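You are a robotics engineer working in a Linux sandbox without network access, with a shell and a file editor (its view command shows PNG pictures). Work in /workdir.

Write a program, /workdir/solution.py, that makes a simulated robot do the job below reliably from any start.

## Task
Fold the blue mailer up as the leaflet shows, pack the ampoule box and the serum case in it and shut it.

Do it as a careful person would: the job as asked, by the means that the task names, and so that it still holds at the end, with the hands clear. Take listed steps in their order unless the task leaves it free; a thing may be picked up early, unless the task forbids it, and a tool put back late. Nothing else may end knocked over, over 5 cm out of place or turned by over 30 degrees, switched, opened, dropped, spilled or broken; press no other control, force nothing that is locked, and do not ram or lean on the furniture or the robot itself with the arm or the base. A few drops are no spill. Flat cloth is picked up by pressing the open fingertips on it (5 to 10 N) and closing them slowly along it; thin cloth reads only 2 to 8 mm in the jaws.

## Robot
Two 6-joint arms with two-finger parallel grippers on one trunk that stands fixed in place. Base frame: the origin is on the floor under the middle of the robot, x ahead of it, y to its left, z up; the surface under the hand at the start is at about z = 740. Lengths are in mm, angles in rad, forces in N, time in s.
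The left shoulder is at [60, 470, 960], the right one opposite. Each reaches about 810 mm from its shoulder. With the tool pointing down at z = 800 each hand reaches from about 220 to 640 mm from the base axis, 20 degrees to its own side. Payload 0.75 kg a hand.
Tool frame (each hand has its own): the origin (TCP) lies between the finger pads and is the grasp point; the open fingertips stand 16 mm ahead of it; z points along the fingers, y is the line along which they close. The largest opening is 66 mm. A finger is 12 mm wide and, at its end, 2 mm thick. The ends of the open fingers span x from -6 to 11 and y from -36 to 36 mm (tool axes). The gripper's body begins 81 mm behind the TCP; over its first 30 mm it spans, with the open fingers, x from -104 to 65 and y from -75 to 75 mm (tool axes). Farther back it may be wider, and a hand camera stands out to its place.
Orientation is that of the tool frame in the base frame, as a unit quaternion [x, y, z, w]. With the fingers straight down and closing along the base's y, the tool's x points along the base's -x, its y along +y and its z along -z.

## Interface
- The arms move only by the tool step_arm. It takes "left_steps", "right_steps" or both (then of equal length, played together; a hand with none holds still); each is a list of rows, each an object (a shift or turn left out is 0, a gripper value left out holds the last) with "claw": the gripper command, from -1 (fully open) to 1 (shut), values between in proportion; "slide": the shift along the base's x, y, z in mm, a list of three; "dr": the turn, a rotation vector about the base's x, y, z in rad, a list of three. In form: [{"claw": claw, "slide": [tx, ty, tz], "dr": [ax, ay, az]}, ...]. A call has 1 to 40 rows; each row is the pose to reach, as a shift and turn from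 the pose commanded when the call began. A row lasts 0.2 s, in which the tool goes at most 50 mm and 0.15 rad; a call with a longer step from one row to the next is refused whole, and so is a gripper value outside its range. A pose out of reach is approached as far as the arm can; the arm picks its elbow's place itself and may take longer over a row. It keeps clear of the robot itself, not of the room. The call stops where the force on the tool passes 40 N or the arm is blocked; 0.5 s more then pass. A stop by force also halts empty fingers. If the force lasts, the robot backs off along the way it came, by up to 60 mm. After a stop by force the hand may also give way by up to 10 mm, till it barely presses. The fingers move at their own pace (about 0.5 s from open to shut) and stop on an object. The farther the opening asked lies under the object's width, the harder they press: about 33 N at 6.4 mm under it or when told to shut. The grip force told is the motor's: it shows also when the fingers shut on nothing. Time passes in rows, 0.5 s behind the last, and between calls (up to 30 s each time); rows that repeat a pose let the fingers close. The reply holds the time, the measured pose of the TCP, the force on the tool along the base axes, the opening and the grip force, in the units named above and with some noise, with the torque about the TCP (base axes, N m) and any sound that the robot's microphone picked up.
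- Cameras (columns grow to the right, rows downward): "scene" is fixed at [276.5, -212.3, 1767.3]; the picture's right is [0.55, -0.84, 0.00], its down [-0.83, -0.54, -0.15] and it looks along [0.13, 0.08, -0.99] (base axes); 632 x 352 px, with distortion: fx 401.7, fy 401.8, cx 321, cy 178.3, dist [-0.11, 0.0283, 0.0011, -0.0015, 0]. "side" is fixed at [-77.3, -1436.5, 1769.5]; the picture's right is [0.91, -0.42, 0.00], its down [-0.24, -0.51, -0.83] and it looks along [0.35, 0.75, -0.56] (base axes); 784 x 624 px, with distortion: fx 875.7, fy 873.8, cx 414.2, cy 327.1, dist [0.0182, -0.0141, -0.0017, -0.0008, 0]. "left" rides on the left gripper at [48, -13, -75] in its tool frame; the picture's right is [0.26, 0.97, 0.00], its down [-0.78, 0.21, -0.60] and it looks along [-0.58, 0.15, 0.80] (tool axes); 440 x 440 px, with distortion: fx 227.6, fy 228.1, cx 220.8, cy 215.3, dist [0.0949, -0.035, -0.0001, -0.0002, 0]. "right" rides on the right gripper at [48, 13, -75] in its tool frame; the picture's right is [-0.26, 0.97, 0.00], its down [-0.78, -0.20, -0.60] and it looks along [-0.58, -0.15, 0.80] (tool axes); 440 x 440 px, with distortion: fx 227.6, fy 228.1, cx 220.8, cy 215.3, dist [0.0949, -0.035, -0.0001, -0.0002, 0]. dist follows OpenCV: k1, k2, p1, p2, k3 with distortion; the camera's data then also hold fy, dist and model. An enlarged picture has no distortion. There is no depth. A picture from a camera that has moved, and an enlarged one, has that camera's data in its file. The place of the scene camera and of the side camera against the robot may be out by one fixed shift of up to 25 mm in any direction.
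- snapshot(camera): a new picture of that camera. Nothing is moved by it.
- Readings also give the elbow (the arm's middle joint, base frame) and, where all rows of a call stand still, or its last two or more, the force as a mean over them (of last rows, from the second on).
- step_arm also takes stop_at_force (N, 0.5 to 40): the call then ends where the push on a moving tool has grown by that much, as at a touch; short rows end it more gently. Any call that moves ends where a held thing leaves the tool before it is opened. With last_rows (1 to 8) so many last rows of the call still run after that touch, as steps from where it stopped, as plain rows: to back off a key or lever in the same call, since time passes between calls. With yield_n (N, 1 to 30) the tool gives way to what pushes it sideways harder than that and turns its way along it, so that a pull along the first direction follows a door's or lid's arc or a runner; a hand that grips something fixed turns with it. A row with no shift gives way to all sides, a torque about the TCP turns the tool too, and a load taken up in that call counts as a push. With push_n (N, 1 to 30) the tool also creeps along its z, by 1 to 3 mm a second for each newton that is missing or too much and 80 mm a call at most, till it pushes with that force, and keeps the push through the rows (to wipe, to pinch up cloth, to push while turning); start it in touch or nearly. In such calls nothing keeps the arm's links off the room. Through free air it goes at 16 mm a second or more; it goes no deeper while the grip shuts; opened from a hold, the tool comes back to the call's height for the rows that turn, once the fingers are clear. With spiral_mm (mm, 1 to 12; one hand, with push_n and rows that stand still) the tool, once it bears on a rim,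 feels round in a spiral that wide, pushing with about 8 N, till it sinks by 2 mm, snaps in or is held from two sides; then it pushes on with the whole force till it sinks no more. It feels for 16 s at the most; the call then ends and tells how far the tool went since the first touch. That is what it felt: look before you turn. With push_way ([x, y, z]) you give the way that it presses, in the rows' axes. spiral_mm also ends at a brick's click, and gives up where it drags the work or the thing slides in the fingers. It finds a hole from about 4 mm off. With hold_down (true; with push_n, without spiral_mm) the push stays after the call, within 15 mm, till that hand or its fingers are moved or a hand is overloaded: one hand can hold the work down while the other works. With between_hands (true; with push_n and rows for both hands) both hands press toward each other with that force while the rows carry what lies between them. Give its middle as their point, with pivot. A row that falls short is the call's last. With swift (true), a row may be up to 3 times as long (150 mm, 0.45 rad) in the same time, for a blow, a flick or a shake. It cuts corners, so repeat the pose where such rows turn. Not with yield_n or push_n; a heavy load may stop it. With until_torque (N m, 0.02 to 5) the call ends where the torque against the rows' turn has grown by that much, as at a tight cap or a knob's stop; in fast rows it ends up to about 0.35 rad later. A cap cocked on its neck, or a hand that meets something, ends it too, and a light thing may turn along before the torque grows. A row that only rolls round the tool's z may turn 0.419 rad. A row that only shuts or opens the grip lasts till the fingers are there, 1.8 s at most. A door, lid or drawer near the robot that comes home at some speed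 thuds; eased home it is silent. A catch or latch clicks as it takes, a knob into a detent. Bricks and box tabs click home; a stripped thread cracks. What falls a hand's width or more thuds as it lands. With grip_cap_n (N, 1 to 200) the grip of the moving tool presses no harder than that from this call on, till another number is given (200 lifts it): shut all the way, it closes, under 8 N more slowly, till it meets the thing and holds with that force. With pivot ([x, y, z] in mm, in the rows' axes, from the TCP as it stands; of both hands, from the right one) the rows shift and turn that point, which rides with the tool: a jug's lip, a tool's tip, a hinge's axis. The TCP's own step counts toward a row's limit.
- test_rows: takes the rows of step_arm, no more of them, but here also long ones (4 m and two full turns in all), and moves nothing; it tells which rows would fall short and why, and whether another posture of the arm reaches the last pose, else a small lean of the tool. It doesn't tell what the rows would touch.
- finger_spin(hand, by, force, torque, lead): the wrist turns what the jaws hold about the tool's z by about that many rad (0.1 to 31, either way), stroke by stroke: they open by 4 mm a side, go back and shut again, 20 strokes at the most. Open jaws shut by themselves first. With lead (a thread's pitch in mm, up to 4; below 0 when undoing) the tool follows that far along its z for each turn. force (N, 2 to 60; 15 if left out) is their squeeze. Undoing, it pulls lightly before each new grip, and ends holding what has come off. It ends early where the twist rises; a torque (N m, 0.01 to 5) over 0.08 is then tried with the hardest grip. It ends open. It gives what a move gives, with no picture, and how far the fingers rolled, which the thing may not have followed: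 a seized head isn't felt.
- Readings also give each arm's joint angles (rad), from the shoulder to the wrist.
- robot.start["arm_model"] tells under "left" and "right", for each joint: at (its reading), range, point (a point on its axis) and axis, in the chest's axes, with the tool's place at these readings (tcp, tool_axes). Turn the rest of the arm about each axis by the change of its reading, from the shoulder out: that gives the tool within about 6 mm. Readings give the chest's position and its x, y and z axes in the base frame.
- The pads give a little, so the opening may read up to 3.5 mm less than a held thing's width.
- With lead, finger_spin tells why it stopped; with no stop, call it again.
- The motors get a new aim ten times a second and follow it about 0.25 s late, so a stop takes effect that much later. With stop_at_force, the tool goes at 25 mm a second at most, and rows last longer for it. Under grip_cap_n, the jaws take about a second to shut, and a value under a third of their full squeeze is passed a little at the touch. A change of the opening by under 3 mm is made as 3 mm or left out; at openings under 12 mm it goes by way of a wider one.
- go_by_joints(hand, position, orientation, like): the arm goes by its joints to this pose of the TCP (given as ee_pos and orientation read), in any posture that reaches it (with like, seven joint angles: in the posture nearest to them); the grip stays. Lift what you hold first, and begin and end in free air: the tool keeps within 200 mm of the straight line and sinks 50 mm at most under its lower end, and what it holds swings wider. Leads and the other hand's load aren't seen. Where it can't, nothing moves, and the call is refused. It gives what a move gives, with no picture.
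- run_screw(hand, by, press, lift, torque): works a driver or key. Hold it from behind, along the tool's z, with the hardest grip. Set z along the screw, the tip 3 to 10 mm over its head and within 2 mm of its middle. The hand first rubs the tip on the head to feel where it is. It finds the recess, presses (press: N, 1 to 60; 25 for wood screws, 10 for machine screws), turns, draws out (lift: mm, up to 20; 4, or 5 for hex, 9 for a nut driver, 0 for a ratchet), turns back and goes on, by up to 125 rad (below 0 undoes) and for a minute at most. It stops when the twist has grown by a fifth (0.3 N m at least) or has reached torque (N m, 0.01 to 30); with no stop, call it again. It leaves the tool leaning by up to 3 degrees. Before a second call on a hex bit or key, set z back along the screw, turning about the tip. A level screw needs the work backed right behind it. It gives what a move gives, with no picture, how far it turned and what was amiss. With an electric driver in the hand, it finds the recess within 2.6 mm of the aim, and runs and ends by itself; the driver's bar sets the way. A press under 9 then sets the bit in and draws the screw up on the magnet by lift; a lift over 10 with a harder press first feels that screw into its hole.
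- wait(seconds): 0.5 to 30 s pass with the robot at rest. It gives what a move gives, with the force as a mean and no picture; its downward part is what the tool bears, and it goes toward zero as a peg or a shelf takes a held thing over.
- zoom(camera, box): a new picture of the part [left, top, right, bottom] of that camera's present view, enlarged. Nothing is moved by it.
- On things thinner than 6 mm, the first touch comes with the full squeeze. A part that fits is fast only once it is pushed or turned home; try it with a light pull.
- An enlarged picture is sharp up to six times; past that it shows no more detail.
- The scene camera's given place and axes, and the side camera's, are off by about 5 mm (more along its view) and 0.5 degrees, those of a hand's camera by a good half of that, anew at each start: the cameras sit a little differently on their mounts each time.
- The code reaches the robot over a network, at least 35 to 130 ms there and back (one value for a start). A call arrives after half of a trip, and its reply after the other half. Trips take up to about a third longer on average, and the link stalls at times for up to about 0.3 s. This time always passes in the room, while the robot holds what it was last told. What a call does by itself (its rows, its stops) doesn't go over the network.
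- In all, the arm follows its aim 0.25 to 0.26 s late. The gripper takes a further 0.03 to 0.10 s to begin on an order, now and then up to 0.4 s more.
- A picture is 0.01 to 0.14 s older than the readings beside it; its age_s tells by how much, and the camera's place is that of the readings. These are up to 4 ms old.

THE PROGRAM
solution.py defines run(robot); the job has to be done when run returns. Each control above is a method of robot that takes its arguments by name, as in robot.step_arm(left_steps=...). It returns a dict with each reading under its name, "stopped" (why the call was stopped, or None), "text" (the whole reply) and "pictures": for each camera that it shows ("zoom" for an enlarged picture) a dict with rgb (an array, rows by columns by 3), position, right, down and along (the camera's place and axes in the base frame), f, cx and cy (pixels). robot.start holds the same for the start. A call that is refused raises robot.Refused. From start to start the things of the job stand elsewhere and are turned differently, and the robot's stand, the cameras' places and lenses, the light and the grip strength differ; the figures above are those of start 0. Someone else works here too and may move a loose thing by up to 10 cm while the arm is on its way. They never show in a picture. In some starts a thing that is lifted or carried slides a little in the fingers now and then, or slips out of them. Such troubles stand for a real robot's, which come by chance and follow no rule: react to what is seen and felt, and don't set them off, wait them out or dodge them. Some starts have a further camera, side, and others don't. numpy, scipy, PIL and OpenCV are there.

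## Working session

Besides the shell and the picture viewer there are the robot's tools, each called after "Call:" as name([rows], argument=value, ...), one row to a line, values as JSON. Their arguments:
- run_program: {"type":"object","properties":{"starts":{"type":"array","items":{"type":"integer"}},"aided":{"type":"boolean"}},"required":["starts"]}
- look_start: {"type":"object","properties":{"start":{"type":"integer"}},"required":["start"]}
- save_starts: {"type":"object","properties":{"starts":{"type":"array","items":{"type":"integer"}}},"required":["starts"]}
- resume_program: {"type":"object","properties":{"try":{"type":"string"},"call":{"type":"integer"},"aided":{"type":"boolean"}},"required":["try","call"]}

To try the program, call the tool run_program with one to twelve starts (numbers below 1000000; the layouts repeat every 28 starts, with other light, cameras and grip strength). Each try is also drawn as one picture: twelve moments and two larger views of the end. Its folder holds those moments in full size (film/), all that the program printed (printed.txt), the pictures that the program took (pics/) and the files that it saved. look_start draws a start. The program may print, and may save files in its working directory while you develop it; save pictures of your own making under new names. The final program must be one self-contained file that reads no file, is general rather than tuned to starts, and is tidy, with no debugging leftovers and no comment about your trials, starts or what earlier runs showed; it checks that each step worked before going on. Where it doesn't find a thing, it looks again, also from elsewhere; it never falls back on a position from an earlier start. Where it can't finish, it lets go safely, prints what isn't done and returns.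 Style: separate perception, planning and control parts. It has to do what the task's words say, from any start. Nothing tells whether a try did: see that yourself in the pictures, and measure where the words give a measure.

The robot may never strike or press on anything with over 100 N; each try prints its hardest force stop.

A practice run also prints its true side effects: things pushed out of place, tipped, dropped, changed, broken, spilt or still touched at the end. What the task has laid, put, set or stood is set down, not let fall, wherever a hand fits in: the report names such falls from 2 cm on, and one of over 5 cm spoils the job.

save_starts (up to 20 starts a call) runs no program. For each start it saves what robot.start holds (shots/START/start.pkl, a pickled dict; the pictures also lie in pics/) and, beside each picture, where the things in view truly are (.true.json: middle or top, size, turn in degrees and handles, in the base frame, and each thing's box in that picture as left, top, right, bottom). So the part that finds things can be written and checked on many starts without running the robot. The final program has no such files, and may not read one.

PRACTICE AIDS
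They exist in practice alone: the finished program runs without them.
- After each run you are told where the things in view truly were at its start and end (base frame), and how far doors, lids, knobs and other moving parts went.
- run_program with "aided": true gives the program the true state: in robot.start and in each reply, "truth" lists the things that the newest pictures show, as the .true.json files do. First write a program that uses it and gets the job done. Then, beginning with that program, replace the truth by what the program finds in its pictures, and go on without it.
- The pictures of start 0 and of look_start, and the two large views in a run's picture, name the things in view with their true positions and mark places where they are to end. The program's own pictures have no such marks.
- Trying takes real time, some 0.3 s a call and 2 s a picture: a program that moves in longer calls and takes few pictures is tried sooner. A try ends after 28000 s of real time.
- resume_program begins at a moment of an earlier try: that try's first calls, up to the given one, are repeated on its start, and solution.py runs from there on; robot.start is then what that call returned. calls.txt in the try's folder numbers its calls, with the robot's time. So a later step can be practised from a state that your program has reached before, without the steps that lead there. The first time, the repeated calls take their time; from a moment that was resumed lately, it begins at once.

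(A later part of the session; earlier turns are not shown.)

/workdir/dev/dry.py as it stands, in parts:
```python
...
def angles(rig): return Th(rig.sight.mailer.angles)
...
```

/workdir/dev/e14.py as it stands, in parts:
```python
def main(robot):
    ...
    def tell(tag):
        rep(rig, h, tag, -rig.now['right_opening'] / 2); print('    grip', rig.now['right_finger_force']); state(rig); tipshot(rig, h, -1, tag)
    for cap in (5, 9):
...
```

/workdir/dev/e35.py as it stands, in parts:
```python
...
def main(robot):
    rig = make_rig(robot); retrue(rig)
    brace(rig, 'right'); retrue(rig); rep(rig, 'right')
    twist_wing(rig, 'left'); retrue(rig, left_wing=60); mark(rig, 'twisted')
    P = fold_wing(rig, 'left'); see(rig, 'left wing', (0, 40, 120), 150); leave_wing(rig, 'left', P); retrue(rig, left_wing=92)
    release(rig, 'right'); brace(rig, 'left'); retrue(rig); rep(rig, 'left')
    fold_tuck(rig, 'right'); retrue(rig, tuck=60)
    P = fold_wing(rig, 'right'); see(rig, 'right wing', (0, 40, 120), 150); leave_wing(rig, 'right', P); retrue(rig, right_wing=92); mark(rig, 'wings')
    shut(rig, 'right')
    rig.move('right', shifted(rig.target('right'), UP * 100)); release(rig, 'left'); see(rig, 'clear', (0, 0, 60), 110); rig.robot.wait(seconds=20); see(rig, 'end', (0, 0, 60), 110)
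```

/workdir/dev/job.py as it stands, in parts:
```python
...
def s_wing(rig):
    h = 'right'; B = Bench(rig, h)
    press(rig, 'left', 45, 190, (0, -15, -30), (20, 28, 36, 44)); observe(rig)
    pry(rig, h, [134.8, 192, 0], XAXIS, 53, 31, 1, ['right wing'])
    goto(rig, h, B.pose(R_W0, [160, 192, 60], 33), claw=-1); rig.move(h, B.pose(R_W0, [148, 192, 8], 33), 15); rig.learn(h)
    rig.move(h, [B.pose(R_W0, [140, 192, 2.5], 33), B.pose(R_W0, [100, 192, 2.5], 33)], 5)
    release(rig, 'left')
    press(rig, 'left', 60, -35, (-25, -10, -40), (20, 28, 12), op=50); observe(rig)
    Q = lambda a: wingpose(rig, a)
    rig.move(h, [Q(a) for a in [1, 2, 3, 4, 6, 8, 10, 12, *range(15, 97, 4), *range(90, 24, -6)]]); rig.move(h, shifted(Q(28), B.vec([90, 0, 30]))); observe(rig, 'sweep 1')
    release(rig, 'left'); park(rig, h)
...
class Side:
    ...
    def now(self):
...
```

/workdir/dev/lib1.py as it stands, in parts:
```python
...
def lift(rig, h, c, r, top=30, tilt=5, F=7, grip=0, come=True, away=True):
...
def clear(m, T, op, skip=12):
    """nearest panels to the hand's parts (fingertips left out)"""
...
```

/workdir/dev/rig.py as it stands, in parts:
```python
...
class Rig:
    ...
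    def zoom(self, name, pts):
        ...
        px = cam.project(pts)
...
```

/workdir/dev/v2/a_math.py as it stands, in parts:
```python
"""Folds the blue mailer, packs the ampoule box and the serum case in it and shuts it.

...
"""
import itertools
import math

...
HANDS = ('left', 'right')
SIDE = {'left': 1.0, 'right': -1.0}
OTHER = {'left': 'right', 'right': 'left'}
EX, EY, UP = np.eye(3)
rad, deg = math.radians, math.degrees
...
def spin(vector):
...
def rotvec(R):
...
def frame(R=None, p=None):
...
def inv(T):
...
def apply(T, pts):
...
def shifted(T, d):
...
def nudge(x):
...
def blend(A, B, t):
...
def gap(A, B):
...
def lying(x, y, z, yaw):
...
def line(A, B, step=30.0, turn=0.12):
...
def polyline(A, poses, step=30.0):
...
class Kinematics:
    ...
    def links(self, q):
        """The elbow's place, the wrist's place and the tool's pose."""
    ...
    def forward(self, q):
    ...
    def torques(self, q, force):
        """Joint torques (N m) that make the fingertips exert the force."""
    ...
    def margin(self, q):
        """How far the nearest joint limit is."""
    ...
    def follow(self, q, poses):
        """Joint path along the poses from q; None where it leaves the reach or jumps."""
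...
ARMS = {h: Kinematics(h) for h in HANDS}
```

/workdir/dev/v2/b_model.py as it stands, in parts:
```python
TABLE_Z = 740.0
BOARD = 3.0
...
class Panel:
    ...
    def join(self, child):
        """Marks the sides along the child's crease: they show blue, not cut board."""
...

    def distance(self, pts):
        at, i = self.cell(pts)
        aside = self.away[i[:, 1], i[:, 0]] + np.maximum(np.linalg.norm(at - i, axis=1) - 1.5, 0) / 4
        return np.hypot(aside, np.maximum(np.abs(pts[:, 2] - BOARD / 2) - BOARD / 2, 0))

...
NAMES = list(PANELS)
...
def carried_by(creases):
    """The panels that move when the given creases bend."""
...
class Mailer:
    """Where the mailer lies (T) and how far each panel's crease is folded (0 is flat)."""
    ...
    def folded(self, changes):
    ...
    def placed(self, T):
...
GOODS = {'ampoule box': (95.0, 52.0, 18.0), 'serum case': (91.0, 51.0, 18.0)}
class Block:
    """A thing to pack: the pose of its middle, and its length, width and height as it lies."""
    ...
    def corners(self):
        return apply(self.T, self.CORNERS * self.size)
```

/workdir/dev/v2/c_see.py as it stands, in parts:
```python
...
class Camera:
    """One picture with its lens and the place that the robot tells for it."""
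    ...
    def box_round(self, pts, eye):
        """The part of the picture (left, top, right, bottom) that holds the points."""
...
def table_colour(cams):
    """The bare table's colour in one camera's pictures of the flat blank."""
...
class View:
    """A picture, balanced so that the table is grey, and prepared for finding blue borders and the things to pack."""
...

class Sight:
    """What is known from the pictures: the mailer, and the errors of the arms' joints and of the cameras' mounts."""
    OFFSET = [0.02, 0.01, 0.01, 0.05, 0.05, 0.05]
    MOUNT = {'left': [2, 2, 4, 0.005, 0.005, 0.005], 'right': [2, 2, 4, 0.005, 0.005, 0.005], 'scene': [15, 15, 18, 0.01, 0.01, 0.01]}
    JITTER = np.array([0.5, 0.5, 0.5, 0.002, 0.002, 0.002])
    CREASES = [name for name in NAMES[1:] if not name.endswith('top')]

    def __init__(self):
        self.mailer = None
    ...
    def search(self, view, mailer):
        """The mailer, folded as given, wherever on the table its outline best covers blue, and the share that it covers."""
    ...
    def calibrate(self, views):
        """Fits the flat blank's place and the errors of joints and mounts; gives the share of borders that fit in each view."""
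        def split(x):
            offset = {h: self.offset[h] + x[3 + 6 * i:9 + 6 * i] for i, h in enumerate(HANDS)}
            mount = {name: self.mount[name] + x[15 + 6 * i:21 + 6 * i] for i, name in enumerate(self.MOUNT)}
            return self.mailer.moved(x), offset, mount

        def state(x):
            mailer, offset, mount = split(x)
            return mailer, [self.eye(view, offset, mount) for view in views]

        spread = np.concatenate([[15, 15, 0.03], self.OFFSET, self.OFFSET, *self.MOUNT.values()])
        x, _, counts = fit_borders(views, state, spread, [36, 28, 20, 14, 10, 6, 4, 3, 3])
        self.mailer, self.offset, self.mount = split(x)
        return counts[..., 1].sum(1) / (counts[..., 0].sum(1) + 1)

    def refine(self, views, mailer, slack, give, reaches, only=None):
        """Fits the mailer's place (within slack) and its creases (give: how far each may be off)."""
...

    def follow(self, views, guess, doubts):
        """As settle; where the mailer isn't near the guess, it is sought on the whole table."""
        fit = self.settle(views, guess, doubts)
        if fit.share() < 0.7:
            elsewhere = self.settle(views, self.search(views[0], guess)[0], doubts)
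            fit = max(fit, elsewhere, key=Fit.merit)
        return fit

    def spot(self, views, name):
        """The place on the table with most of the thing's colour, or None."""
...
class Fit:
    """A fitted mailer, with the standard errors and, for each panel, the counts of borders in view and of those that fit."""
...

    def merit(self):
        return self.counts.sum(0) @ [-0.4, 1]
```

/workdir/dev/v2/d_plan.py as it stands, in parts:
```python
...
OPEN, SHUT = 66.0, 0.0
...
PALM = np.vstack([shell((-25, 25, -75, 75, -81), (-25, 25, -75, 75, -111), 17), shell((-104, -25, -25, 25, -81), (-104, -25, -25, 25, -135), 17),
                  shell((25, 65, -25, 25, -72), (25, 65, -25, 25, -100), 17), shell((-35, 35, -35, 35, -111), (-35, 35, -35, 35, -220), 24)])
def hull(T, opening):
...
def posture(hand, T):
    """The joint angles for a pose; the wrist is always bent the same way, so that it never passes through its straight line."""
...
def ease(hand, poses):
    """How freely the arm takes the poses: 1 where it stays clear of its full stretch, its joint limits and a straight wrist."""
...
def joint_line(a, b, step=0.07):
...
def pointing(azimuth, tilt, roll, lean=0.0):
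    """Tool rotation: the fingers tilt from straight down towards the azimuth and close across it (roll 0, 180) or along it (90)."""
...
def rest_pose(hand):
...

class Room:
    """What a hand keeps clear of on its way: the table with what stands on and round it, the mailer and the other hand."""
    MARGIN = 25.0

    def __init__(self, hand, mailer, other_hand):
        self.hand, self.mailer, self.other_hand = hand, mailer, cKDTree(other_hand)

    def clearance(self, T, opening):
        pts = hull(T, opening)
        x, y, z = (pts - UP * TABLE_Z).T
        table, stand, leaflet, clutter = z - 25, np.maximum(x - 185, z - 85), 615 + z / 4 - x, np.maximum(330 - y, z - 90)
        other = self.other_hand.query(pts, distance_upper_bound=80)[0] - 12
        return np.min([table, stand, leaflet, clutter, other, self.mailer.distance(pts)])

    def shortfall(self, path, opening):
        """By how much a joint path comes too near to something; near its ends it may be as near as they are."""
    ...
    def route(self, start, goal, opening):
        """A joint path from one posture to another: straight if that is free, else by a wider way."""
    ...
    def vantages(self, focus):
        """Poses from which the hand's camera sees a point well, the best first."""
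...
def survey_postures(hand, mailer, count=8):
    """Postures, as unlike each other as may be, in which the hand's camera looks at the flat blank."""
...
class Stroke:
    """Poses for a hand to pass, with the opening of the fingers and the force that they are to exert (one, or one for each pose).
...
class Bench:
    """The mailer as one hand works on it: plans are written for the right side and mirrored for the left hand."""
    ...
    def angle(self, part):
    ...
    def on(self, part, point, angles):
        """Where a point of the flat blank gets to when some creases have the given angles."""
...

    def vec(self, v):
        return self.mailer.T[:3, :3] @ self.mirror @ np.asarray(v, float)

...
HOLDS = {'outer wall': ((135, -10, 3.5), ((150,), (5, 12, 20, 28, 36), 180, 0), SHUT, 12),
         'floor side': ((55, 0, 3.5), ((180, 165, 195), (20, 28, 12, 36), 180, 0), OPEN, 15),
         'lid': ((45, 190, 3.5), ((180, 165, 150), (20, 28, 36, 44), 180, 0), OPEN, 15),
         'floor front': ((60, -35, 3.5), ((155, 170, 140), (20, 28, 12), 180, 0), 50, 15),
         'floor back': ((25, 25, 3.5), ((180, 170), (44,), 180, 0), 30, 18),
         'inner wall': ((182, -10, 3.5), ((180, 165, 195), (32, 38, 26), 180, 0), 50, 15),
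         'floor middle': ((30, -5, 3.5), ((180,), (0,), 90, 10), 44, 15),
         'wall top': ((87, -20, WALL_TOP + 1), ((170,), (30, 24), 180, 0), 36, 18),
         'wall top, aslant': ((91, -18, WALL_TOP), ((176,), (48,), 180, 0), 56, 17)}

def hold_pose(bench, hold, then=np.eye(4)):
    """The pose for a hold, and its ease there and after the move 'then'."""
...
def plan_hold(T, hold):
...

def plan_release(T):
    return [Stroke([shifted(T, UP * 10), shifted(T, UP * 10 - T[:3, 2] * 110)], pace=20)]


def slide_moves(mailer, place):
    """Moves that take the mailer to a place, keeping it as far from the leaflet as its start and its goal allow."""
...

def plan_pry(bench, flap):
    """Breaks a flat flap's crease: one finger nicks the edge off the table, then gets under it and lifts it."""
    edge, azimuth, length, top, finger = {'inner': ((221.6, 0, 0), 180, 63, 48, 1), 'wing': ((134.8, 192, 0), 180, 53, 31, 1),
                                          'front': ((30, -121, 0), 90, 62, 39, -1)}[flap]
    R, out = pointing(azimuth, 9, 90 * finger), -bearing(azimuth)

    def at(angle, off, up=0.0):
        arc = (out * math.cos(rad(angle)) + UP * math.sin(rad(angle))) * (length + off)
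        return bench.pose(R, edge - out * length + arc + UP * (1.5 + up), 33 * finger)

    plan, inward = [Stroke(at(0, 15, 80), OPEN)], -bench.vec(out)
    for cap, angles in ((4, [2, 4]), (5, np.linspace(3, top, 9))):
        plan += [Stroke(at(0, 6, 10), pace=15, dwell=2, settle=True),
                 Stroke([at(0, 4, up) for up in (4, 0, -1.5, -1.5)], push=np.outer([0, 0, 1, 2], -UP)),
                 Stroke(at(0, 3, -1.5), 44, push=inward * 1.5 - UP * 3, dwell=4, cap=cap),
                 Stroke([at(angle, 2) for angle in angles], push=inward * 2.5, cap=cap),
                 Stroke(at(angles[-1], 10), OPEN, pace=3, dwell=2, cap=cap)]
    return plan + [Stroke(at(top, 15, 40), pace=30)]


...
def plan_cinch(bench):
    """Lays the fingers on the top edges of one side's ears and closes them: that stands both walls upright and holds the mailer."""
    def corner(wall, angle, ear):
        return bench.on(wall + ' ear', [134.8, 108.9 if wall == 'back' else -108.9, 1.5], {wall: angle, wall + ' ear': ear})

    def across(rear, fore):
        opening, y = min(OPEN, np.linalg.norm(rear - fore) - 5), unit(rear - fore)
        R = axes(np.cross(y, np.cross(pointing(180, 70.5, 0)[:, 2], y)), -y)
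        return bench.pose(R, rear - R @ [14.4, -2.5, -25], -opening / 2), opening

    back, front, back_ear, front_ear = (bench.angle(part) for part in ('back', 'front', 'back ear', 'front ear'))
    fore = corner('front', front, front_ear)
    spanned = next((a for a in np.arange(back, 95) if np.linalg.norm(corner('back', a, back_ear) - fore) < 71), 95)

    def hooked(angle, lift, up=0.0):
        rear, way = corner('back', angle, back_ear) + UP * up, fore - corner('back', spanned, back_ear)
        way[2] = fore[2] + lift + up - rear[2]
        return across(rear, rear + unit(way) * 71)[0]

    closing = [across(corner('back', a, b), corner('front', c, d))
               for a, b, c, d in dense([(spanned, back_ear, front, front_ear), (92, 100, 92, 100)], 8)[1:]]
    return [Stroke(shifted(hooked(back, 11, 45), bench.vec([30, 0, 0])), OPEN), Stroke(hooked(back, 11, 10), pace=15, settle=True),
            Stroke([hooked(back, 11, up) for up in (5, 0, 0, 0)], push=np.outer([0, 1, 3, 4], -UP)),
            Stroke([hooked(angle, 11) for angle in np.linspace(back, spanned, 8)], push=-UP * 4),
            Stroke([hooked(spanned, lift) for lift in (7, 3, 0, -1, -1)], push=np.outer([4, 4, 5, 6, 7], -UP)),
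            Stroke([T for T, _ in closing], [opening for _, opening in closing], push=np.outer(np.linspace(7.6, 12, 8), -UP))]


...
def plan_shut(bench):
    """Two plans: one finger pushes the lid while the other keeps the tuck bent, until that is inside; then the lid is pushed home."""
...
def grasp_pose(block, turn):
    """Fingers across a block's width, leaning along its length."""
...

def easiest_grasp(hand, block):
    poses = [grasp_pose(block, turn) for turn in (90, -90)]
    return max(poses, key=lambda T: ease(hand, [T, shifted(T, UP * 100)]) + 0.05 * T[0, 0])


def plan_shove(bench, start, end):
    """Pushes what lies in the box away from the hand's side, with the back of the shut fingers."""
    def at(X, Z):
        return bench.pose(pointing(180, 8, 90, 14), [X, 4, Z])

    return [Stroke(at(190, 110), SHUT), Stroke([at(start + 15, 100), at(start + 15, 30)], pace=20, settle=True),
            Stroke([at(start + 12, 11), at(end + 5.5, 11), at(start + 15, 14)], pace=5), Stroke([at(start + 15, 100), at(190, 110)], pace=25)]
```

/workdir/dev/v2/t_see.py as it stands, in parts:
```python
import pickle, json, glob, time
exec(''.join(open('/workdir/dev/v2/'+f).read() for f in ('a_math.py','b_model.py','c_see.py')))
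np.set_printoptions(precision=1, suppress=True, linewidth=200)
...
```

```bash
cd /workdir/dev/v2; cat > e_control.py <<'E'


# ====================================================================== control

class Setback(Exception):
    """Something went wrong that a new attempt may put right."""


class Rig:
    """Both arms and the cameras. Poses and joint angles are true ones: the errors that the pictures have shown are allowed for.

    aim holds the joint readings wanted, and cmd the pose commanded, which leads the aim by the joints' sag and friction."""
    FRICTION = np.array([2.5, 18.0, 9.0, 4.0, 4.0, 4.0]) / 1000
    SAG = np.array([0.0, -22.0, -3.0, 0.0, 0.0, 0.0]) / 1000
    STIFFNESS = np.array([130.0, 250.0, 300.0, 50.0, 80.0, 10.0])

    def __init__(self, robot, sight):
        self.robot, self.sight, self.now = robot, sight, robot.start
        self.cmd = {h: self.read_pose(h) for h in HANDS}
        self.aim = {h: self.read_joints(h) for h in HANDS}
        self.bias = {h: self.SAG.copy() for h in HANDS}
        self.way = {h: np.zeros(6) for h in HANDS}
        self.cap = {h: 200 for h in HANDS}
        self.load = {h: None for h in HANDS}
        self.scene = self.snapshot('scene')

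    def read_pose(self, hand):
        return frame(Rot.from_quat(self.now[hand + '_orientation']).as_matrix(), self.now[hand + '_ee_pos'])

    def read_joints(self, hand):
        return np.delete(np.array(self.now[hand + '_joint angles']), 2)

    def opening(self, hand):
        return self.now[hand + '_opening']

    def pose(self, hand):
        return ARMS[hand].forward(self.read_joints(hand) + self.sight.offset[hand])

    def joints(self, hand):
        return self.aim[hand] + self.sight.offset[hand]

    def target(self, hand):
        return ARMS[hand].forward(self.joints(hand))

    def room(self, hand):
        other = OTHER[hand]
        return Room(hand, self.sight.mailer, hull(self.pose(other), self.opening(other)), self.load[hand])

    def rows(self, hand, path, opening=None):
        """For each posture: the readings aimed at, the way in which each joint drags, the pose to command and the opening."""
        out, last, way = [], self.aim[hand], self.way[hand]
        for q, width in zip(path - self.sight.offset[hand], np.broadcast_to(opening, len(path))):
            way, last = np.clip(way + (q - last) / 0.002, -1, 1), q
            out.append((q, way, ARMS[hand].forward(q + self.bias[hand] + way * self.FRICTION), width))
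        return out

    def stroke_rows(self, hand, stroke):
        poses = polyline(self.target(hand), stroke.poses, stroke.pace) if stroke.pace else stroke.poses
        path = np.array([posture(hand, T) for T in poses])
        if stroke.push is not None:
            path += [ARMS[hand].torques(q, force) / self.STIFFNESS for q, force in zip(path, np.broadcast_to(stroke.push, (len(path), 3)))]
        rows = self.rows(hand, path, stroke.opening)
        return rows + rows[-1:] * stroke.dwell

    def step(self, hand, T, opening):
        row = {'slide': (T[:3, 3] - self.cmd[hand][:3, 3]).tolist(), 'dr': rotvec(T[:3, :3] @ self.cmd[hand][:3, :3].T).tolist()}
        return row if opening is None else {**row, 'claw': float(np.clip(1 - opening / 33, -1, 1))}

    def play(self, rows, cap=200):
        """Plays rows of equal number for one hand or both, in as many calls as that takes."""
        rows = {hand: list(part) for hand, part in rows.items()}
        while any(rows.values()):
            last, steps, taken = dict(self.cmd), {hand: [] for hand in rows}, 0
            for together in zip(*rows.values()):
                parts = max(len(line(last[hand], row[2], 49.0, 0.148)) for hand, row in zip(rows, together))
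                if taken and any(len(part) + parts > 40 for part in steps.values()):
                    break
                for hand, (_, _, T, opening) in zip(rows, together):
                    steps[hand] += [self.step(hand, blend(last[hand], T, (k + 1) / parts), opening) for k in range(parts)]
                    last[hand] = T
                taken += 1
            options = {'grip_cap_n': cap} if any(self.cap[hand] != cap for hand in rows) else {}
            self.now = self.robot.step_arm(**{hand + '_steps': part for hand, part in steps.items()}, **options)
            for hand, part in rows.items():
                self.aim[hand], self.way[hand], self.cmd[hand], _ = part[taken - 1]
                self.cap[hand] = cap
            if self.now['stopped']:
                taken = self.after_stop(rows, taken)
            rows = {hand: part[taken:] for hand, part in rows.items()}

    def after_stop(self, rows, taken):
        """The number of rows done, where the stop was only for a flap that got away from the fingers."""
        for hand in rows:
            self.aim[hand], self.cmd[hand] = self.read_joints(hand), self.read_pose(hand)
        if 'left the tool' not in self.now['stopped'] or any(self.load[hand] is not None for hand in rows):
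            raise Setback(self.now['stopped'])
        return max(1, int(np.argmin([np.linalg.norm(row[0] - self.aim[hand]) for row in rows[hand][:taken]])))

    def settle(self, hand, gain):
        """In free air, takes what is left of the joints' error into their bias."""
        self.bias[hand] = np.clip(self.bias[hand] + gain * (self.aim[hand] - self.read_joints(hand)), -0.06, 0.06)

    def perform(self, hand, strokes):
        for stroke in strokes:
            self.play({hand: self.stroke_rows(hand, stroke)}, stroke.cap)
            if stroke.settle:
                self.settle(hand, 0.7)

    def swing(self, hand, path, opening=None):
        self.play({hand: self.rows(hand, path, opening)})
        self.settle(hand, 0.4)

    def travel(self, hand, T, opening=None):
        """Goes to a pose by a free way."""
        if gap(self.target(hand), T) @ np.array([1, 100]) > 1:
            self.swing(hand, self.room(hand).route(self.joints(hand), posture(hand, T), max(self.opening(hand), opening or 0)), opening)

    def approach(self, hand, plan):
        """Makes sure that a plan is within reach, and goes to its start."""
        for stroke in plan:
            for T in stroke.poses:
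                posture(hand, T)
        self.travel(hand, plan[0].poses[0], plan[0].opening)

    def anchor(self, hand):
        """Goes to the rest pose by the joints, after which the commanded pose is known exactly."""
        q = posture(hand, rest_pose(hand)) - self.sight.offset[hand]
        T = ARMS[hand].forward(q)
        self.now = self.robot.go_by_joints(hand=hand, position=T[:3, 3].tolist(), orientation=Rot.from_matrix(T[:3, :3]).as_quat().tolist(),
                                           like=np.insert(q, 2, 0.0).tolist())
        self.cmd[hand], self.aim[hand] = T, q

    def wait(self, seconds):
        self.now = self.robot.wait(seconds=seconds)

    def snapshot(self, name):
        return Camera(self.robot.snapshot(camera=name)['pictures'][name])

    def view(self, name):
        return View(name, self.snapshot(name), self.sight.grey[name], self.read_joints(name) if name in HANDS else None)

    def overview(self, pts, margin=25):
        """The scene camera's picture, enlarged round the points."""
        pts = np.vstack([pts + corner * 2 * margin for corner in Block.CORNERS])
        box = self.scene.box_round(pts, self.scene.T @ nudge(self.sight.mount['scene']))
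        return View('scene', Camera(self.robot.zoom(camera='scene', box=box)['pictures']['zoom']), self.sight.grey['scene'])
E
cat > f_job.py <<'E'


# ====================================================================== the job

NEAR_PLACE, FAR_PLACE = lying(322, -70, TABLE_Z, -90), lying(380, -60, TABLE_Z, -90)
SPARE_PLACES = {'left': lying(555, 245, TABLE_Z, 45), 'right': lying(400, -470, TABLE_Z, 0)}
WALLS = ('back', 'front')


class Failed(Exception):
    pass


def within(A, B, distance, angle):
    apart = gap(A, B)
    return apart[0] < distance and apart[1] < rad(angle)


class Job:
    """The steps of the job. Each is looked at when it is done, and done again where it has not worked."""

    def __init__(self, robot):
        self.sight = Sight()
        self.rig = Rig(robot, self.sight)
        self.place = NEAR_PLACE
        self.holds = {}
        self.held_at = None

    def stages(self):
        return [('finding the mailer', self.survey), ('making room', self.make_room), ('easing the side flaps', self.ease_flaps),
                ('raising the back wall', self.raise_back), ('folding the front wall', self.fold_front), ('folding the back wall', self.fold_back),
                ('folding the ears in', self.fold_ears), ('rolling the right wall', lambda: self.roll_side('right', 'ears')),
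                ('rolling the left wall', lambda: self.roll_side('left', 'wall top')),
                ('packing the ampoule box', self.pack_ampoules), ('packing the serum case', self.pack_serum),
                ("folding the lid's flaps", self.fold_lid_flaps), ('shutting the lid', self.shut)]

    def bench(self, hand):
        return Bench(hand, self.sight.mailer)

    # ------------------------------------------------------------------ looking

    def overview(self):
        return self.rig.overview(np.vstack(self.sight.mailer.outlines()))

    def find_blank(self):
        view = self.rig.view('scene')
        mailer, share = self.sight.search(view, Mailer(FAR_PLACE))
        if share < 0.4:
            raise Setback('the flat mailer is not in sight')
        self.sight.mailer = self.sight.refine([view], mailer, 10, {}, [6, 4, 3]).mailer

    def survey(self):
        """Finds the flat blank, and measures the errors of the arms and cameras by looking at it from many sides."""
        rig, sight = self.rig, self.sight
        for hand in HANDS:
            rig.anchor(hand)
        sight.grey['scene'] = table_colour([rig.snapshot('scene')])
        for _ in self.attempts(4):
            with self.guarded():
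                self.find_blank()
                views = [self.overview()]
                for hand in HANDS:
                    shots = []
                    for q in survey_postures(hand, sight.mailer):
                        rig.swing(hand, joint_line(rig.joints(hand), q), OPEN)
                        shots.append((rig.snapshot(hand), rig.read_joints(hand)))
                    rig.swing(hand, joint_line(rig.joints(hand), posture(hand, rest_pose(hand))))
                    sight.grey[hand] = table_colour([cam for cam, _ in shots])
                    views += [View(hand, cam, sight.grey[hand], joints) for cam, joints in shots]
                if sight.calibrate(views + [self.overview()]):
                    return

    def look(self, hand, parts=()):
        """Measures the mailer with the scene camera and a free hand's; the named creases may stand anywhere."""
        bench, views = self.bench(hand), []
        names, doubts = [bench.name(part) for part in parts], [crease_ways(bench.name(part)) for part in parts]
        for T in self.rig.room(hand).vantages(self.sight.mailer.middle(names or ['base'])):
            self.rig.travel(hand, T, OPEN)
            views = (views or [self.overview()]) + [self.rig.view(hand)]
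            fit = self.sight.follow(views, bench.mailer, doubts, lambda: self.rig.view('scene'))
            self.sight.mailer = fit.mailer if fit.share() > 0.5 else bench.mailer
            if fit.sure(names) or len(views) > 3:
                break
        if not views or fit.share() < 0.5:
            raise Setback('the mailer is not clearly seen')

    def check_unmoved(self):
        mailer = self.sight.mailer
        fit = self.sight.follow([self.overview()], mailer, [], lambda: self.rig.view('scene'))
        if fit.share() > 0.5 and not within(fit.mailer.T, mailer.T, 7, 3):
            self.sight.mailer = fit.mailer
            raise Setback('the mailer has moved')

    def find(self, name):
        """Looks for a thing to pack from one place after another."""
        for hand, T in lookouts(HANDS if name == 'ampoule box' else HANDS[::-1]):
            self.rig.travel(hand, T, OPEN)
            views = [self.rig.view('scene'), self.rig.view(hand)]
            near = self.sight.spot(views, name)
            block = None if near is None else self.sight.block(views, name, near)
            if block is not None:
                return block
            self.rig.travel(hand, rest_pose(hand))
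        raise Setback('the %s is not in sight' % name)

    def inspect(self, hand, name, near):
        block = self.sight.block([self.rig.overview(near[None], 80), self.rig.view(hand)], name, near)
        if block is None:
            raise Setback('the %s is not where it was' % name)
        return block

    # ------------------------------------------------------------------ attempts

    def attempts(self, count):
        self.trouble = 'it did not come out right'
        yield from range(count)
        raise Failed(self.trouble)

    @contextlib.contextmanager
    def guarded(self):
        """After a setback, takes the hands away, so that the attempt can be made again."""
        try:
            yield
        except (Setback, Unreachable) as trouble:
            self.trouble = str(trouble)
            self.withdraw()

    def withdraw(self):
        """Lets go and takes both hands to their rest poses."""
        rig = self.rig
        for hand in sorted(HANDS, key=lambda hand: hand in self.holds):
            self.holds.pop(hand, None)
            rig.load[hand] = None
            for _ in range(3):
                with contextlib.suppress(Setback, Unreachable):
                    if rig.room(hand).clearance(rig.pose(hand), rig.opening(hand)) < 15:
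                        rig.perform(hand, plan_release(rig.pose(hand), rig.opening(hand) + 12))
                    rig.travel(hand, rest_pose(hand), OPEN)
                    rig.anchor(hand)
                    break

    # ------------------------------------------------------------------ holding and moving the mailer

    def release(self, hand):
        hold = self.holds.pop(hand, None)
        if hold:
            self.rig.perform(hand, plan_release(self.rig.pose(hand), 50 if hold == 'ears' else None))
        self.rig.travel(hand, rest_pose(hand), OPEN)

    def release_both(self):
        for hand in sorted(HANDS, key=lambda hand: hand in self.holds):
            self.release(hand)

    def press(self, hand, hold, T):
        plan = plan_hold(T, hold)
        self.rig.approach(hand, plan)
        if not self.holds:
            self.check_unmoved()
        self.rig.perform(hand, plan[1:])
        self.holds[hand], self.held_at = hold, self.sight.mailer.T

    def square(self, distance=18, angle=6):
        """Slides the mailer to its place under both hands, if it is farther from there than given."""
        for _ in range(4):
            if within(self.sight.mailer.T, self.place, distance, angle):
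                return
            self.release_both()
            grips, moves = plan_slide(self.sight.mailer, self.place)
            if not grips:
                return
            for hand, (hold, T) in grips.items():
                self.press(hand, hold, T)
            self.rig.play({hand: self.rig.stroke_rows(hand, Stroke([move @ T for move in moves], push=-UP * 12)) for hand, (_, T) in grips.items()})
            self.sight.mailer = self.sight.mailer.placed(moves[-1] @ self.sight.mailer.T)
            self.release_both()
            self.look('right')

    def hold(self, hand, hold):
        """Has one hand hold the mailer in the given way, unless it already does."""
        if self.holds != {hand: hold} or not within(self.held_at, self.sight.mailer.T, 9, 4):
            self.release_both()
            self.square()
            if hold == 'ears':
                self.cinch(hand)
            else:
                self.press(hand, hold, hold_pose(self.bench(hand), hold)[0])

    def cinch(self, hand):
        self.hold(OTHER[hand], 'floor middle')
        self.look(hand, WALLS)
        self.work(hand, plan_cinch, {'back': 86, 'front': 90, 'back ear': 100, 'front ear': 100})
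        self.holds[hand] = 'ears'
        self.release(OTHER[hand])
        self.look(OTHER[hand], WALLS)
        if min(self.sight.mailer.angles[wall] for wall in WALLS) < 80:
            raise Setback('the walls do not stand upright')

    # ------------------------------------------------------------------ folding

    def expect(self, hand, angles):
        bench = self.bench(hand)
        self.sight.mailer = bench.mailer.folded({bench.name(part): angle for part, angle in angles.items()})

    def work(self, hand, planner, outcome, *args):
        plan = planner(self.bench(hand), *args)
        self.rig.approach(hand, plan)
        self.rig.perform(hand, plan[1:])
        self.expect(hand, outcome)

    def fold(self, hand, hold, parts, done, act, count=5):
        """While the other hand holds the mailer, the hand acts on the named creases until a look shows that they are done."""
        for attempt in self.attempts(count + 1):
            with self.guarded():
                self.hold(OTHER[hand], hold)
                self.look(hand, parts)
                if done(self.bench(hand)):
                    return
                if attempt < count and within(self.held_at, self.sight.mailer.T, 9, 4):
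                    act(self.bench(hand))

    def ease_flap(self, hand, hold):
        self.fold(hand, hold, ['outer'], lambda bench: bench.lift('inner', 221.6, 0) > 8,
                  lambda bench: self.work(hand, plan_pry, {'top': 8, 'inner': 4}, 'inner'))

    def ease_flaps(self):
        for hand in HANDS:
            self.ease_flap(hand, 'floor side')

    def raise_back(self):
        for _ in self.attempts(3):
            if self.bench('right').lift('wing', 134.8, 192) < 7:
                self.fold('right', 'lid', ['wing'], lambda bench: bench.lift('wing', 134.8, 192) > 7,
                          lambda bench: self.work('right', plan_pry, {'wing': 12}, 'wing'))
            self.fold('right', 'floor front', ['back', 'wing'], lambda bench: bench.angle('back') > 24 or bench.lift('wing', 134.8, 192) < 5,
                      lambda bench: self.work('right', plan_back, {'back': 35}, 96))
            if self.sight.mailer.angles['back'] > 24:
                self.place = FAR_PLACE
                return

    def fold_front(self):
        def act(bench):
            if bench.angle('front') < 7:
                self.work('right', plan_pry, {'front': 14}, 'front')
            else:
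                self.work('right', plan_front, {'front': 69})

        self.fold('right', 'floor back', ['front'], lambda bench: bench.angle('front') > 58, act, 7)

    def fold_back(self):
        self.fold('right', 'inner wall', ['back', 'wing'], lambda bench: bench.angle('back') > 56,
                  lambda bench: self.work('right', plan_back, {'back': 65}, 142))

    def fold_ears(self):
        for hand, wall in itertools.product(HANDS[::-1], WALLS):
            self.fold(hand, 'floor middle', [wall, wall + ' ear'], lambda bench: bench.angle(wall + ' ear') > 64,
                      lambda bench: self.work(hand, plan_ear, {wall + ' ear': 75}, wall))

    def roll_side(self, hand, hold):
        def rolled(bench):
            return bench.angle('outer') > 84 and bench.angle('top') + bench.angle('inner') > 165

        def act(bench):
            if bench.lift('inner', 221.6, 0) < 5:
                self.work(hand, plan_pry, {'top': 8, 'inner': 4}, 'inner')
            elif bench.angle('outer') < 35:
                self.work(hand, plan_raise_side, {'outer': 48, 'top': 38, 'inner': 14})
            else:
                self.work(hand, plan_roll_side, {'outer': 90, 'top': 86, 'inner': 94, 'back ear': 90, 'front ear': 90, 'back': 88, 'front': 89})
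                self.work(hand, plan_seat, {})

        self.fold(hand, hold, ['outer'], rolled, act, 7)

    def fold_wing(self, hand):
        def act(bench):
            if hand == 'left' and bench.angle('wing') < 35:
                self.work(hand, plan_break_wing, {'wing': 54})
            else:
                self.work(hand, plan_wing, {'wing': 95}, 2 if bench.angle('wing') < 70 else 25)

        self.fold(hand, 'wall top, aslant', ['lid', 'wing'], lambda bench: bench.angle('wing') > 86, act, 6)

    def fold_lid_flaps(self):
        self.fold_wing('left')
        self.fold('right', 'wall top, aslant', ['lid', 'tuck'], lambda bench: bench.angle('tuck') > 45,
                  lambda bench: self.work('right', plan_tuck, {'tuck': 56}))
        self.fold_wing('right')

    def shut(self):
        for _ in self.attempts(4):
            with self.guarded():
                if self.sight.mailer.angles['lid'] > 72:
                    self.work('right', plan_press_lid, {'lid': 90})
                else:
                    self.close_lid()
                self.release_both()
                self.rig.wait(5)
                self.look('right', ['lid', 'tuck'])
                if self.sight.mailer.angles['lid'] > 86:
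                    return

    def close_lid(self):
        self.hold('left', 'wall top, aslant')
        self.look('right', ['lid', 'tuck'])
        guide, home = plan_shut(self.bench('right'))
        self.rig.approach('right', guide + home)
        self.rig.perform('right', guide[1:])
        self.rig.perform('left', plan_release(self.rig.pose('left')))
        self.holds.clear()
        self.rig.perform('right', home)
        self.sight.mailer = self.sight.mailer.folded({'lid': 90, 'tuck': 90, 'left wing': 90, 'right wing': 90})

    # ------------------------------------------------------------------ the things to pack

    def pick(self, name):
        """Grips a thing and lifts it a little; gives the hand that holds it."""
        rig, block = self.rig, self.find(name)
        hand = 'left' if block.T[1, 3] > self.sight.mailer.T[1, 3] else 'right'
        self.release(OTHER[hand])
        turn = easiest_turn(hand, block)
        opening = OPEN if self.sight.mailer.distance(block.T[None, :3, 3])[0] > 20 else block.size[1] + 8
        rig.travel(hand, shifted(grasp_pose(block, turn), UP * 90), opening)
        for height in (30, 0):
            seen = self.inspect(hand, name, block.T[:3, 3]).facing(block)
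            if not within(seen.T, block.T, 30, 25):
                raise Setback('the %s has moved' % name)
            block = seen
            rig.perform(hand, [Stroke(shifted(grasp_pose(block, turn), UP * height), pace=10, settle=height > 0)])
        rig.perform(hand, [Stroke(grasp_pose(block, turn), block.size[1] - 6, dwell=4)])
        rig.load[hand] = Block(inv(rig.pose(hand)) @ block.T, block.size)
        self.check_grip(hand)
        return hand

    def check_grip(self, hand):
        if abs(self.rig.opening(hand) - self.rig.load[hand].size[1]) > 4.5:
            raise Setback('the %s hand holds nothing' % hand)

    def set_down(self, hand, place, height):
        """Carries the load at the given height over the table, and sets it down on a place."""
        rig, load = self.rig, self.rig.load[hand]
        goals = [shifted(place, UP * load.size[2] / 2) @ lying(0, 0, 0, turn) @ inv(load.T) for turn in (0, 180)]
        T = max(goals, key=lambda T: ease(hand, [T, shifted(T, UP * height)]) + 0.5 * T[0, 0])
        rig.perform(hand, [Stroke(shifted(rig.target(hand), UP * height), pace=15)])
        self.check_grip(hand)
        rig.travel(hand, shifted(T, UP * height))
        rig.perform(hand, [Stroke(shifted(T, UP * (height - 20)), pace=10, settle=True)])
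        self.check_grip(hand)
        rig.perform(hand, [Stroke(shifted(T, UP * 8), pace=12), Stroke(T, pace=4)])
        rig.load[hand] = None
        rig.perform(hand, [Stroke(T, rig.opening(hand) + 7, dwell=3), Stroke(shifted(T, UP * 40), pace=10), Stroke(shifted(T, UP * 100), pace=25)])

    def make_room(self):
        """Sets aside what lies where the blank and the hands have to go, and slides the blank within reach of both hands."""
        for name in GOODS:
            for _ in self.attempts(5):
                with self.guarded():
                    if not in_the_way(self.find(name)):
                        break
                    hand = self.pick(name)
                    self.set_down(hand, SPARE_PLACES[hand], 70)
                    self.release(hand)
        for _ in self.attempts(4):
            with self.guarded():
                self.look('right')
                self.square(12, 3)
                return

    def packed(self, hand, name, X):
        """Where a thing lies in the box, in the mailer's frame."""
        block = self.inspect(hand, name, apply(self.sight.mailer.T, [X, 4, 12]))
        return Block(inv(self.sight.mailer.T) @ block.T, block.size)

    def pack(self, name, X):
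        for _ in self.attempts(6):
            with self.guarded():
                self.release_both()
                self.square()
                self.look('left' if X < 0 else 'right')
                hand = self.pick(name)
                self.set_down(hand, self.sight.mailer.T @ lying(X, 4, BOARD, 90), 100)
                block = self.packed(hand, name, X)
                if leaves_room(block):
                    return block

    def pack_ampoules(self):
        block = self.pack('ampoule box', -27)
        for _ in self.attempts(4):
            with self.guarded():
                self.release('left')
                self.look('right')
                self.work('right', plan_shove, {}, block.corners()[:, 0].max(), -18)
                self.look('right')
                block = self.packed('right', 'ampoule box', -44)
                if block.corners()[:, 0].max() < -11:
                    return

    def pack_serum(self):
        self.pack('serum case', 24)


def run(robot):
    job = Job(robot)
    stages = job.stages()
    for number, (name, stage) in enumerate(stages):
        try:
            stage()
        except (Failed, Setback, Unreachable, robot.Refused) as trouble:
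            print('Stopped while %s: %s.' % (name, trouble))
            print('Not done: %s.' % '; '.join(name for name, _ in stages[number:]))
            break
    else:
        print('The mailer is folded, packed and shut.')
    with contextlib.suppress(robot.Refused):
        job.withdraw()
E
python3 - <<'E'
import re
def sub(f,a,b,n=1):
    s=open(f).read(); assert s.count(a)>=1,(f,a); open(f,'w').write(s.replace(a,b) if n==0 else s.replace(a,b,n))
sub('a_math.py','import itertools\n','import contextlib\nimport itertools\n')
sub('b_model.py','''    def distance(self, pts):
        return np.min(''','''    def middle(self, names):
        return np.mean([outline.mean(0) for name, outline in zip(NAMES, self.outlines()) if name in carried_by(names[-1:])[-1:] + names], axis=0)

    def distance(self, pts):
        return np.min(''')
sub('b_model.py','''        return apply(self.T, self.CORNERS * self.size)''','''        return apply(self.T, self.CORNERS * self.size)

    def facing(self, other):
        """The same block, with its frame turned the way that is nearer to the other's."""
        return self if self.T[:3, 0] @ other.T[:3, 0] > 0 else Block(self.T @ lying(0, 0, 0, 180), self.size)''')
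sub('b_model.py','''    def middle(self, names):
        return np.mean([outline.mean(0) for name, outline in zip(NAMES, self.outlines()) if name in carried_by(names[-1:])[-1:] + names], axis=0)
''','''    def middle(self, names):
        outlines = dict(zip(NAMES, self.outlines()))
        return np.mean([outlines[name].mean(0) for name in names], axis=0)
''')
sub('c_see.py','''class Sight:''','''def crease_ways(name):
    """The ways in which a crease may stand; those of a side flap bend together."""
    if name.endswith('outer'):
        side = name.split()[0]
        pairs = [(0, upper) for upper in range(0, 30, 4)] + [(outer, upper) for outer in range(10, 95, 8) for upper in range(0, 2 * outer + 5, 12)]
        return [{name: outer, side + ' top': min(0.7 * upper, 86), side + ' inner': upper - min(0.7 * upper, 86)} for outer, upper in pairs]
    low, high, step = {'back': (0, 98, 2.5), 'front': (0, 100, 5), 'lid': (-9, 94, 3), 'ear': (-42, 115, 6)}.get(name.split()[-1], (0, 125, 5))
    return [{name: angle} for angle in np.arange(low, high, step)]


class Sight:''')
sub('c_see.py','''gives the share of borders that fit in each view."""''','''tells whether all the views agree with them."""''')
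sub('c_see.py','''        self.mailer, self.offset, self.mount = split(x)
        return counts[..., 1].sum(1) / (counts[..., 0].sum(1) + 1)''','''        shares = counts[..., 1].sum(1) / (counts[..., 0].sum(1) + 1)
        agree = np.sort(shares)[1] > 0.55 and min(shares[0], shares[-1]) > 0.55
        if agree:
            self.mailer, self.offset, self.mount = split(x)
        return agree''')
sub('c_see.py','''    def follow(self, views, guess, doubts):
        """As settle; where the mailer isn't near the guess, it is sought on the whole table."""
        fit = self.settle(views, guess, doubts)
        if fit.share() < 0.7:
            elsewhere = self.settle(views, self.search(views[0], guess)[0], doubts)
            fit = max(fit, elsewhere, key=Fit.merit)''','''    def follow(self, views, guess, doubts, whole_table):
        """As settle; where the mailer isn't near the guess, it is sought in the view that whole_table gives."""
        fit = self.settle(views, guess, doubts)
        if fit.share() < 0.62:
            elsewhere = self.settle(views, self.search(whole_table(), guess)[0], doubts)
            fit = max(fit, elsewhere, key=Fit.merit)''')
sub('c_see.py','''    def merit(self):''','''    def sure(self, creases):
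        return self.share() > 0.7 and all(self.error[name] < 1.5 and self.share(carried_by([name])) > 0.55 for name in creases)

    def merit(self):''')
sub('d_plan.py','''    def __init__(self, hand, mailer, other_hand):
        self.hand, self.mailer, self.other_hand = hand, mailer, cKDTree(other_hand)

    def clearance(self, T, opening):
        pts = hull(T, opening)
''','''    def __init__(self, hand, mailer, other_hand, load):
        self.hand, self.mailer, self.other_hand = hand, mailer, cKDTree(other_hand)
        self.load = np.zeros((0, 3)) if load is None else load.corners()

    def clearance(self, T, opening):
        pts = np.vstack([hull(T, opening), apply(T, self.load)])
''')
sub('d_plan.py','''        return np.min([table, stand, leaflet, clutter, other, self.mailer.distance(pts)])''','''        return np.min([table, stand, leaflet, clutter, other] + ([self.mailer.distance(pts)] if self.mailer else []))''')
sub('d_plan.py','''class Room:''','''def lookouts(hands):
    """Hands and poses from which to look over the table."""
    for x, y, roll in ((330, 430, 180), (400, 330, 90), (400, 330, 270), (300, 150, 180)):
        for hand in hands:
            yield hand, frame(pointing(0, 0, roll), [x, SIDE[hand] * y, 1020])


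class Room:''')
sub('d_plan.py','''    def vec(self, v):''','''    def lift(self, part, X, Y):
        """How far a point of the flat blank has risen."""
        return self.on(part, [X, Y, 0], {})[2]

    def vec(self, v):''')
sub('d_plan.py','''def plan_release(T):
    return [Stroke([shifted(T, UP * 10), shifted(T, UP * 10 - T[:3, 2] * 110)], pace=20)]
''','''def plan_release(T, opening=None):
    loosen = [] if opening is None else [Stroke(shifted(T, UP * 2), opening, pace=20, dwell=2)]
    return loosen + [Stroke([shifted(T, UP * 10), shifted(T, UP * 10 - T[:3, 2] * 110)], pace=20)]
''')
sub('d_plan.py','''def plan_pry(''','''def plan_slide(mailer, place):
    """For each hand the hold and its pose, and the moves that slide the mailer to a place; a hand alone only shifts it."""
    def grips(moves):
        found = {}
        for hand in HANDS:
            bench = Bench(hand, mailer)
            if not 10 < bench.angle('outer') < 80:
                hold = 'outer wall' if bench.angle('outer') < 10 else 'wall top'
                T, freedom = hold_pose(bench, hold, moves[-1])
                found.update({hand: (hold, T)} if freedom > 0.2 else {})
        return found, moves

    both = grips(slide_moves(mailer, place))
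    return both if len(both[0]) == 2 else grips(slide_moves(mailer, frame(mailer.T[:3, :3], (place[:3, 3] + mailer.T[:3, 3]) / 2)))


def plan_pry(''')
s=open('d_plan.py').read()
i,j=s.index('def easiest_grasp'),s.index('def plan_shove')
s=s[:i]+'''def easiest_turn(hand, block):
    def merit(turn):
        T = grasp_pose(block, turn)
        return ease(hand, [T, shifted(T, UP * 100)]) + 0.05 * T[0, 0]

    return max((90, -90), key=merit)


def in_the_way(block):
    """Whether a block lies where the flat blank and the hands beside it have to go."""
    x, y, _ = block.corners().T
    return bool(np.any((y > -365) & (y < np.interp(x, [440, 500], [290, 175]))))


def leaves_room(block):
    """Whether a block, given in the mailer's frame, lies flat in the box and clear of the lid's flaps."""
    X, Y, Z = block.corners().T
    return np.abs(X).max() < 76 and Y.min() > -53 and Y.max() < 60 and Z.max() < 25 and np.ptp(X) < 66


'''+s[j:]
open('d_plan.py','w').write(s)
E
```

```text
(no output)
```

```bash
cd /workdir/dev/v2; ls /workdir/runs/056_start1/pics | head -5; head -5 /workdir/runs/056_start1/calls.txt; sed -n 826,830p /workdir/runs/056_start1/calls.txt | cut -c1-200
cat > dry.py <<'E'
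"""kinematic dry run of the real program: reach, routes, clearances"""
import pickle, json, glob, sys, time, traceback
exec(''.join(open('/workdir/dev/v2/'+f).read() for f in ('a_math.py','b_model.py','c_see.py','d_plan.py','e_control.py','f_job.py')))
np.set_printoptions(precision=1, suppress=True, linewidth=200)
Rig.SAG=Rig.SAG*0; Rig.FRICTION=Rig.FRICTION*0; Rig.STIFFNESS=Rig.STIFFNESS*1e4
def where(): return '/'.join(f.name for f in traceback.extract_stack() if f.filename=='<string>' and f.name not in ('run','<lambda>','play','swing','perform','fold','act','work','approach'))
class Fake:
    Refused=KeyError
    def __init__(s,n):
        s.start=pickle.load(open(f'/workdir/shots/{n}/start.pkl','rb')); s.now=dict(s.start); s.calls=s.rows=s.pics=0; s.T={}; s.said=set()
        s.truth={}
        for f in glob.glob(f'/workdir/shots/{n}/pics/*.true.json'):
            d=json.load(open(f))
            for t in (d if isinstance(d,list) else d.get('things',d)): s.truth[t['name']]=t
    def put(s,h,T):
        s.T[h]=T; q=posture(h,T); s.now=dict(s.now); s.now[h+'_ee_pos']=T[:3,3]; s.now[h+'_orientation']=Rot.from_matrix(T[:3,:3]).as_quat(); s.now[h+'_joint angles']=np.insert(q,2,0); return q
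    def go_by_joints(s,hand,position,orientation,like): s.put(hand,frame(Rot.from_quat(orientation).as_matrix(),position)); return s.now
    def wait(s,seconds): return s.now
    def snapshot(s,camera): return s.start
    def step_arm(s,left_steps=None,right_steps=None,**k):
        s.calls+=1; S={h:v for h,v in (('left',left_steps),('right',right_steps)) if v}; T0=dict(s.T); n=len(next(iter(S.values()))); assert 0<n<=40; s.rows+=n
        w=dict(q4=9,limit=9,reach=999,hands=999,low=999,stand=999,jump=0)
        for i in range(n):
            for h,v in S.items():
                T=frame(spin(v[i]['dr'])@T0[h][:3,:3],T0[h][:3,3]+v[i]['slide']); d=gap(T,s.T[h]); assert d[0]<50 and d[1]<.15
                q0=np.delete(s.now[h+'_joint angles'],2); q=s.put(h,T)
                if 'claw' in v[i]:
                    op=33*(1-v[i]['claw']); s.now[h+'_opening']=op if not('pick' in where() and op<48) else 50
                w['jump']=min(w['jump'],-np.abs(q-q0).max()); w['q4']=min(w['q4'],q[4]); w['limit']=min(w['limit'],ARMS[h].margin(q)); w['reach']=min(w['reach'],606-np.linalg.norm(ARMS[h].links(q)[1]-ARMS[h].shoulder))
                P=hull(T,s.now[h+'_opening']); w['low']=min(w['low'],apply(T,PALM)[:,2].min()-740); w['stand']=min(w['stand'],np.maximum(P[:,0]-185,P[:,2]-835).min())
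            if i%3==0 or i==n-1: w['hands']=min(w['hands'],cKDTree(hull(s.T['left'],s.now['left_opening'])).query(hull(s.T['right'],s.now['right_opening']),distance_upper_bound=60)[0].min())
        bad=['%s %.2f'%(k,w[k]) for k,lim in dict(q4=.25,limit=.1,reach=10,hands=30,low=12,stand=12,jump=-.3).items() if w[k]<lim]
        if bad: s.say('%s %s'%(list(S),bad))
        return s.now
    def say(s,t):
        m='   %s: %s'%(where(),t)
        if m not in s.said and (not BRIEF or 'make_room' in m or 'pack' in m or '!' in m): print(m); s.said.add(m)
_route=Room.route
def route(self,a,b,op):
    p=_route(self,a,b,op); f=self.shortfall(np.vstack([a,p]),op)
    if f>0: R.say('route %s short %.0f'%(self.hand,f))
    return p
Room.route=route
def survey(self):
    for h in HANDS: self.rig.anchor(h)
    t=R.truth['blue mailer']; self.sight.mailer=Mailer(lying(*t['centre'][:2],740,t['yaw']))
    for h in HANDS: survey_postures(h,self.sight.mailer)
    self.blocks={n:Block(lying(*R.truth[n]['centre'],R.truth[n]['yaw']),GOODS[n]) for n in GOODS}
def look(self,hand,parts=()):
    b=self.bench(hand); V=list(self.rig.room(hand).vantages(self.sight.mailer.middle([b.name(p) for p in parts] or ['base']))); R.pics+=2
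    if len(V)<3: R.say('%s only %d vantages %s'%('!' if not V else '',len(V),parts))
    for T in V[:1]: self.rig.travel(hand,T,OPEN)
def find(self,name):
    for h,T in list(lookouts(HANDS if name=='ampoule box' else HANDS[::-1]))[:1]: self.rig.travel(h,T,OPEN)
    self.last=name; return self.blocks[name]
_sd=Job.set_down
def set_down(self,hand,place,height):
    _sd(self,hand,place,height); self.blocks[self.last]=Block(shifted(place,UP*9),GOODS[self.last]); R.say('carried '+self.last) if height<90 and BRIEF else 0
_work=Job.work
def work(self,hand,planner,outcome,*a):
    _work(self,hand,planner,outcome,*a)
    if planner is plan_shove: self.blocks['ampoule box']=Block(self.sight.mailer.T@lying(-44,4,12,90),GOODS['ampoule box'])
_withdraw=Job.withdraw
def withdraw(self):
    if 'guarded' in where(): R.say('! '+self.trouble); traceback.print_exc(limit=-3) if not BRIEF else 0
    _withdraw(self)
Job.survey,Job.look,Job.find,Job.set_down,Job.work,Job.withdraw=survey,look,find,set_down,work,withdraw
Job.check_unmoved=lambda s:None; Job.inspect=lambda s,h,n,near:s.blocks[n]
starts=[int(a) for a in sys.argv[1:]]
for k,n in enumerate(starts):
    BRIEF=k>0; R=Fake(n); t=time.time(); print('start',n)
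    if BRIEF:
        _st=getattr(Job,'_st',None) or Job.stages; Job._st=_st; Job.stages=lambda s:_st(s)[:2]+_st(s)[10:11]*0
    run(R); print('  calls',R.calls,'rows',R.rows,'pics',R.pics,'cpu %.0f'%(time.time()-t))
E
python3 dry.py 1 2>&1 | cut -c1-220 | head -70
```

```text
819_scene.json
819_scene.png
820_side.json
820_side.png
822_scene.json
1 0.1 s snapshot
2 0.2 s snapshot
3 2.8 s go_by_joints
4 3.9 s go_by_joints
5 4.0 s zoom
826 930.0 s step_arm
827 931.8 s step_arm
828 933.2 s step_arm
829 933.3 s snapshot
830 933.5 s snapshot
start 1
   raise_back/hold/press: ['left'] ['stand 11.09']
   fold_front: ['right'] ['stand 11.34']
   fold_front: ['right'] ['stand 11.00']
   fold_front: ['right'] ['stand 12.00']
   fold_front: ['right'] ['stand 7.52']
   fold_front: ['right'] ['hands 26.11']
   fold_front: ['right'] ['hands 27.78']
   fold_front: ['right'] ['stand 10.34']
   fold_front: ['right'] ['hands 29.64']
   fold_front: ['right'] ['hands 29.84']
   roll_side/hold/cinch: ['left'] ['hands 26.46']
   roll_side/hold/cinch: ['left'] ['hands 27.50']
   roll_side/hold/cinch: ['left'] ['hands 29.37']
   pack_ampoules/pack/set_down/travel: route left short 9
   pack_ampoules/release/travel: route left short 1
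   pack_serum/pack/set_down/travel: route right short 10
The mailer is folded, packed and shut.
  calls 361 rows 3941 pics 90 cpu 7
```

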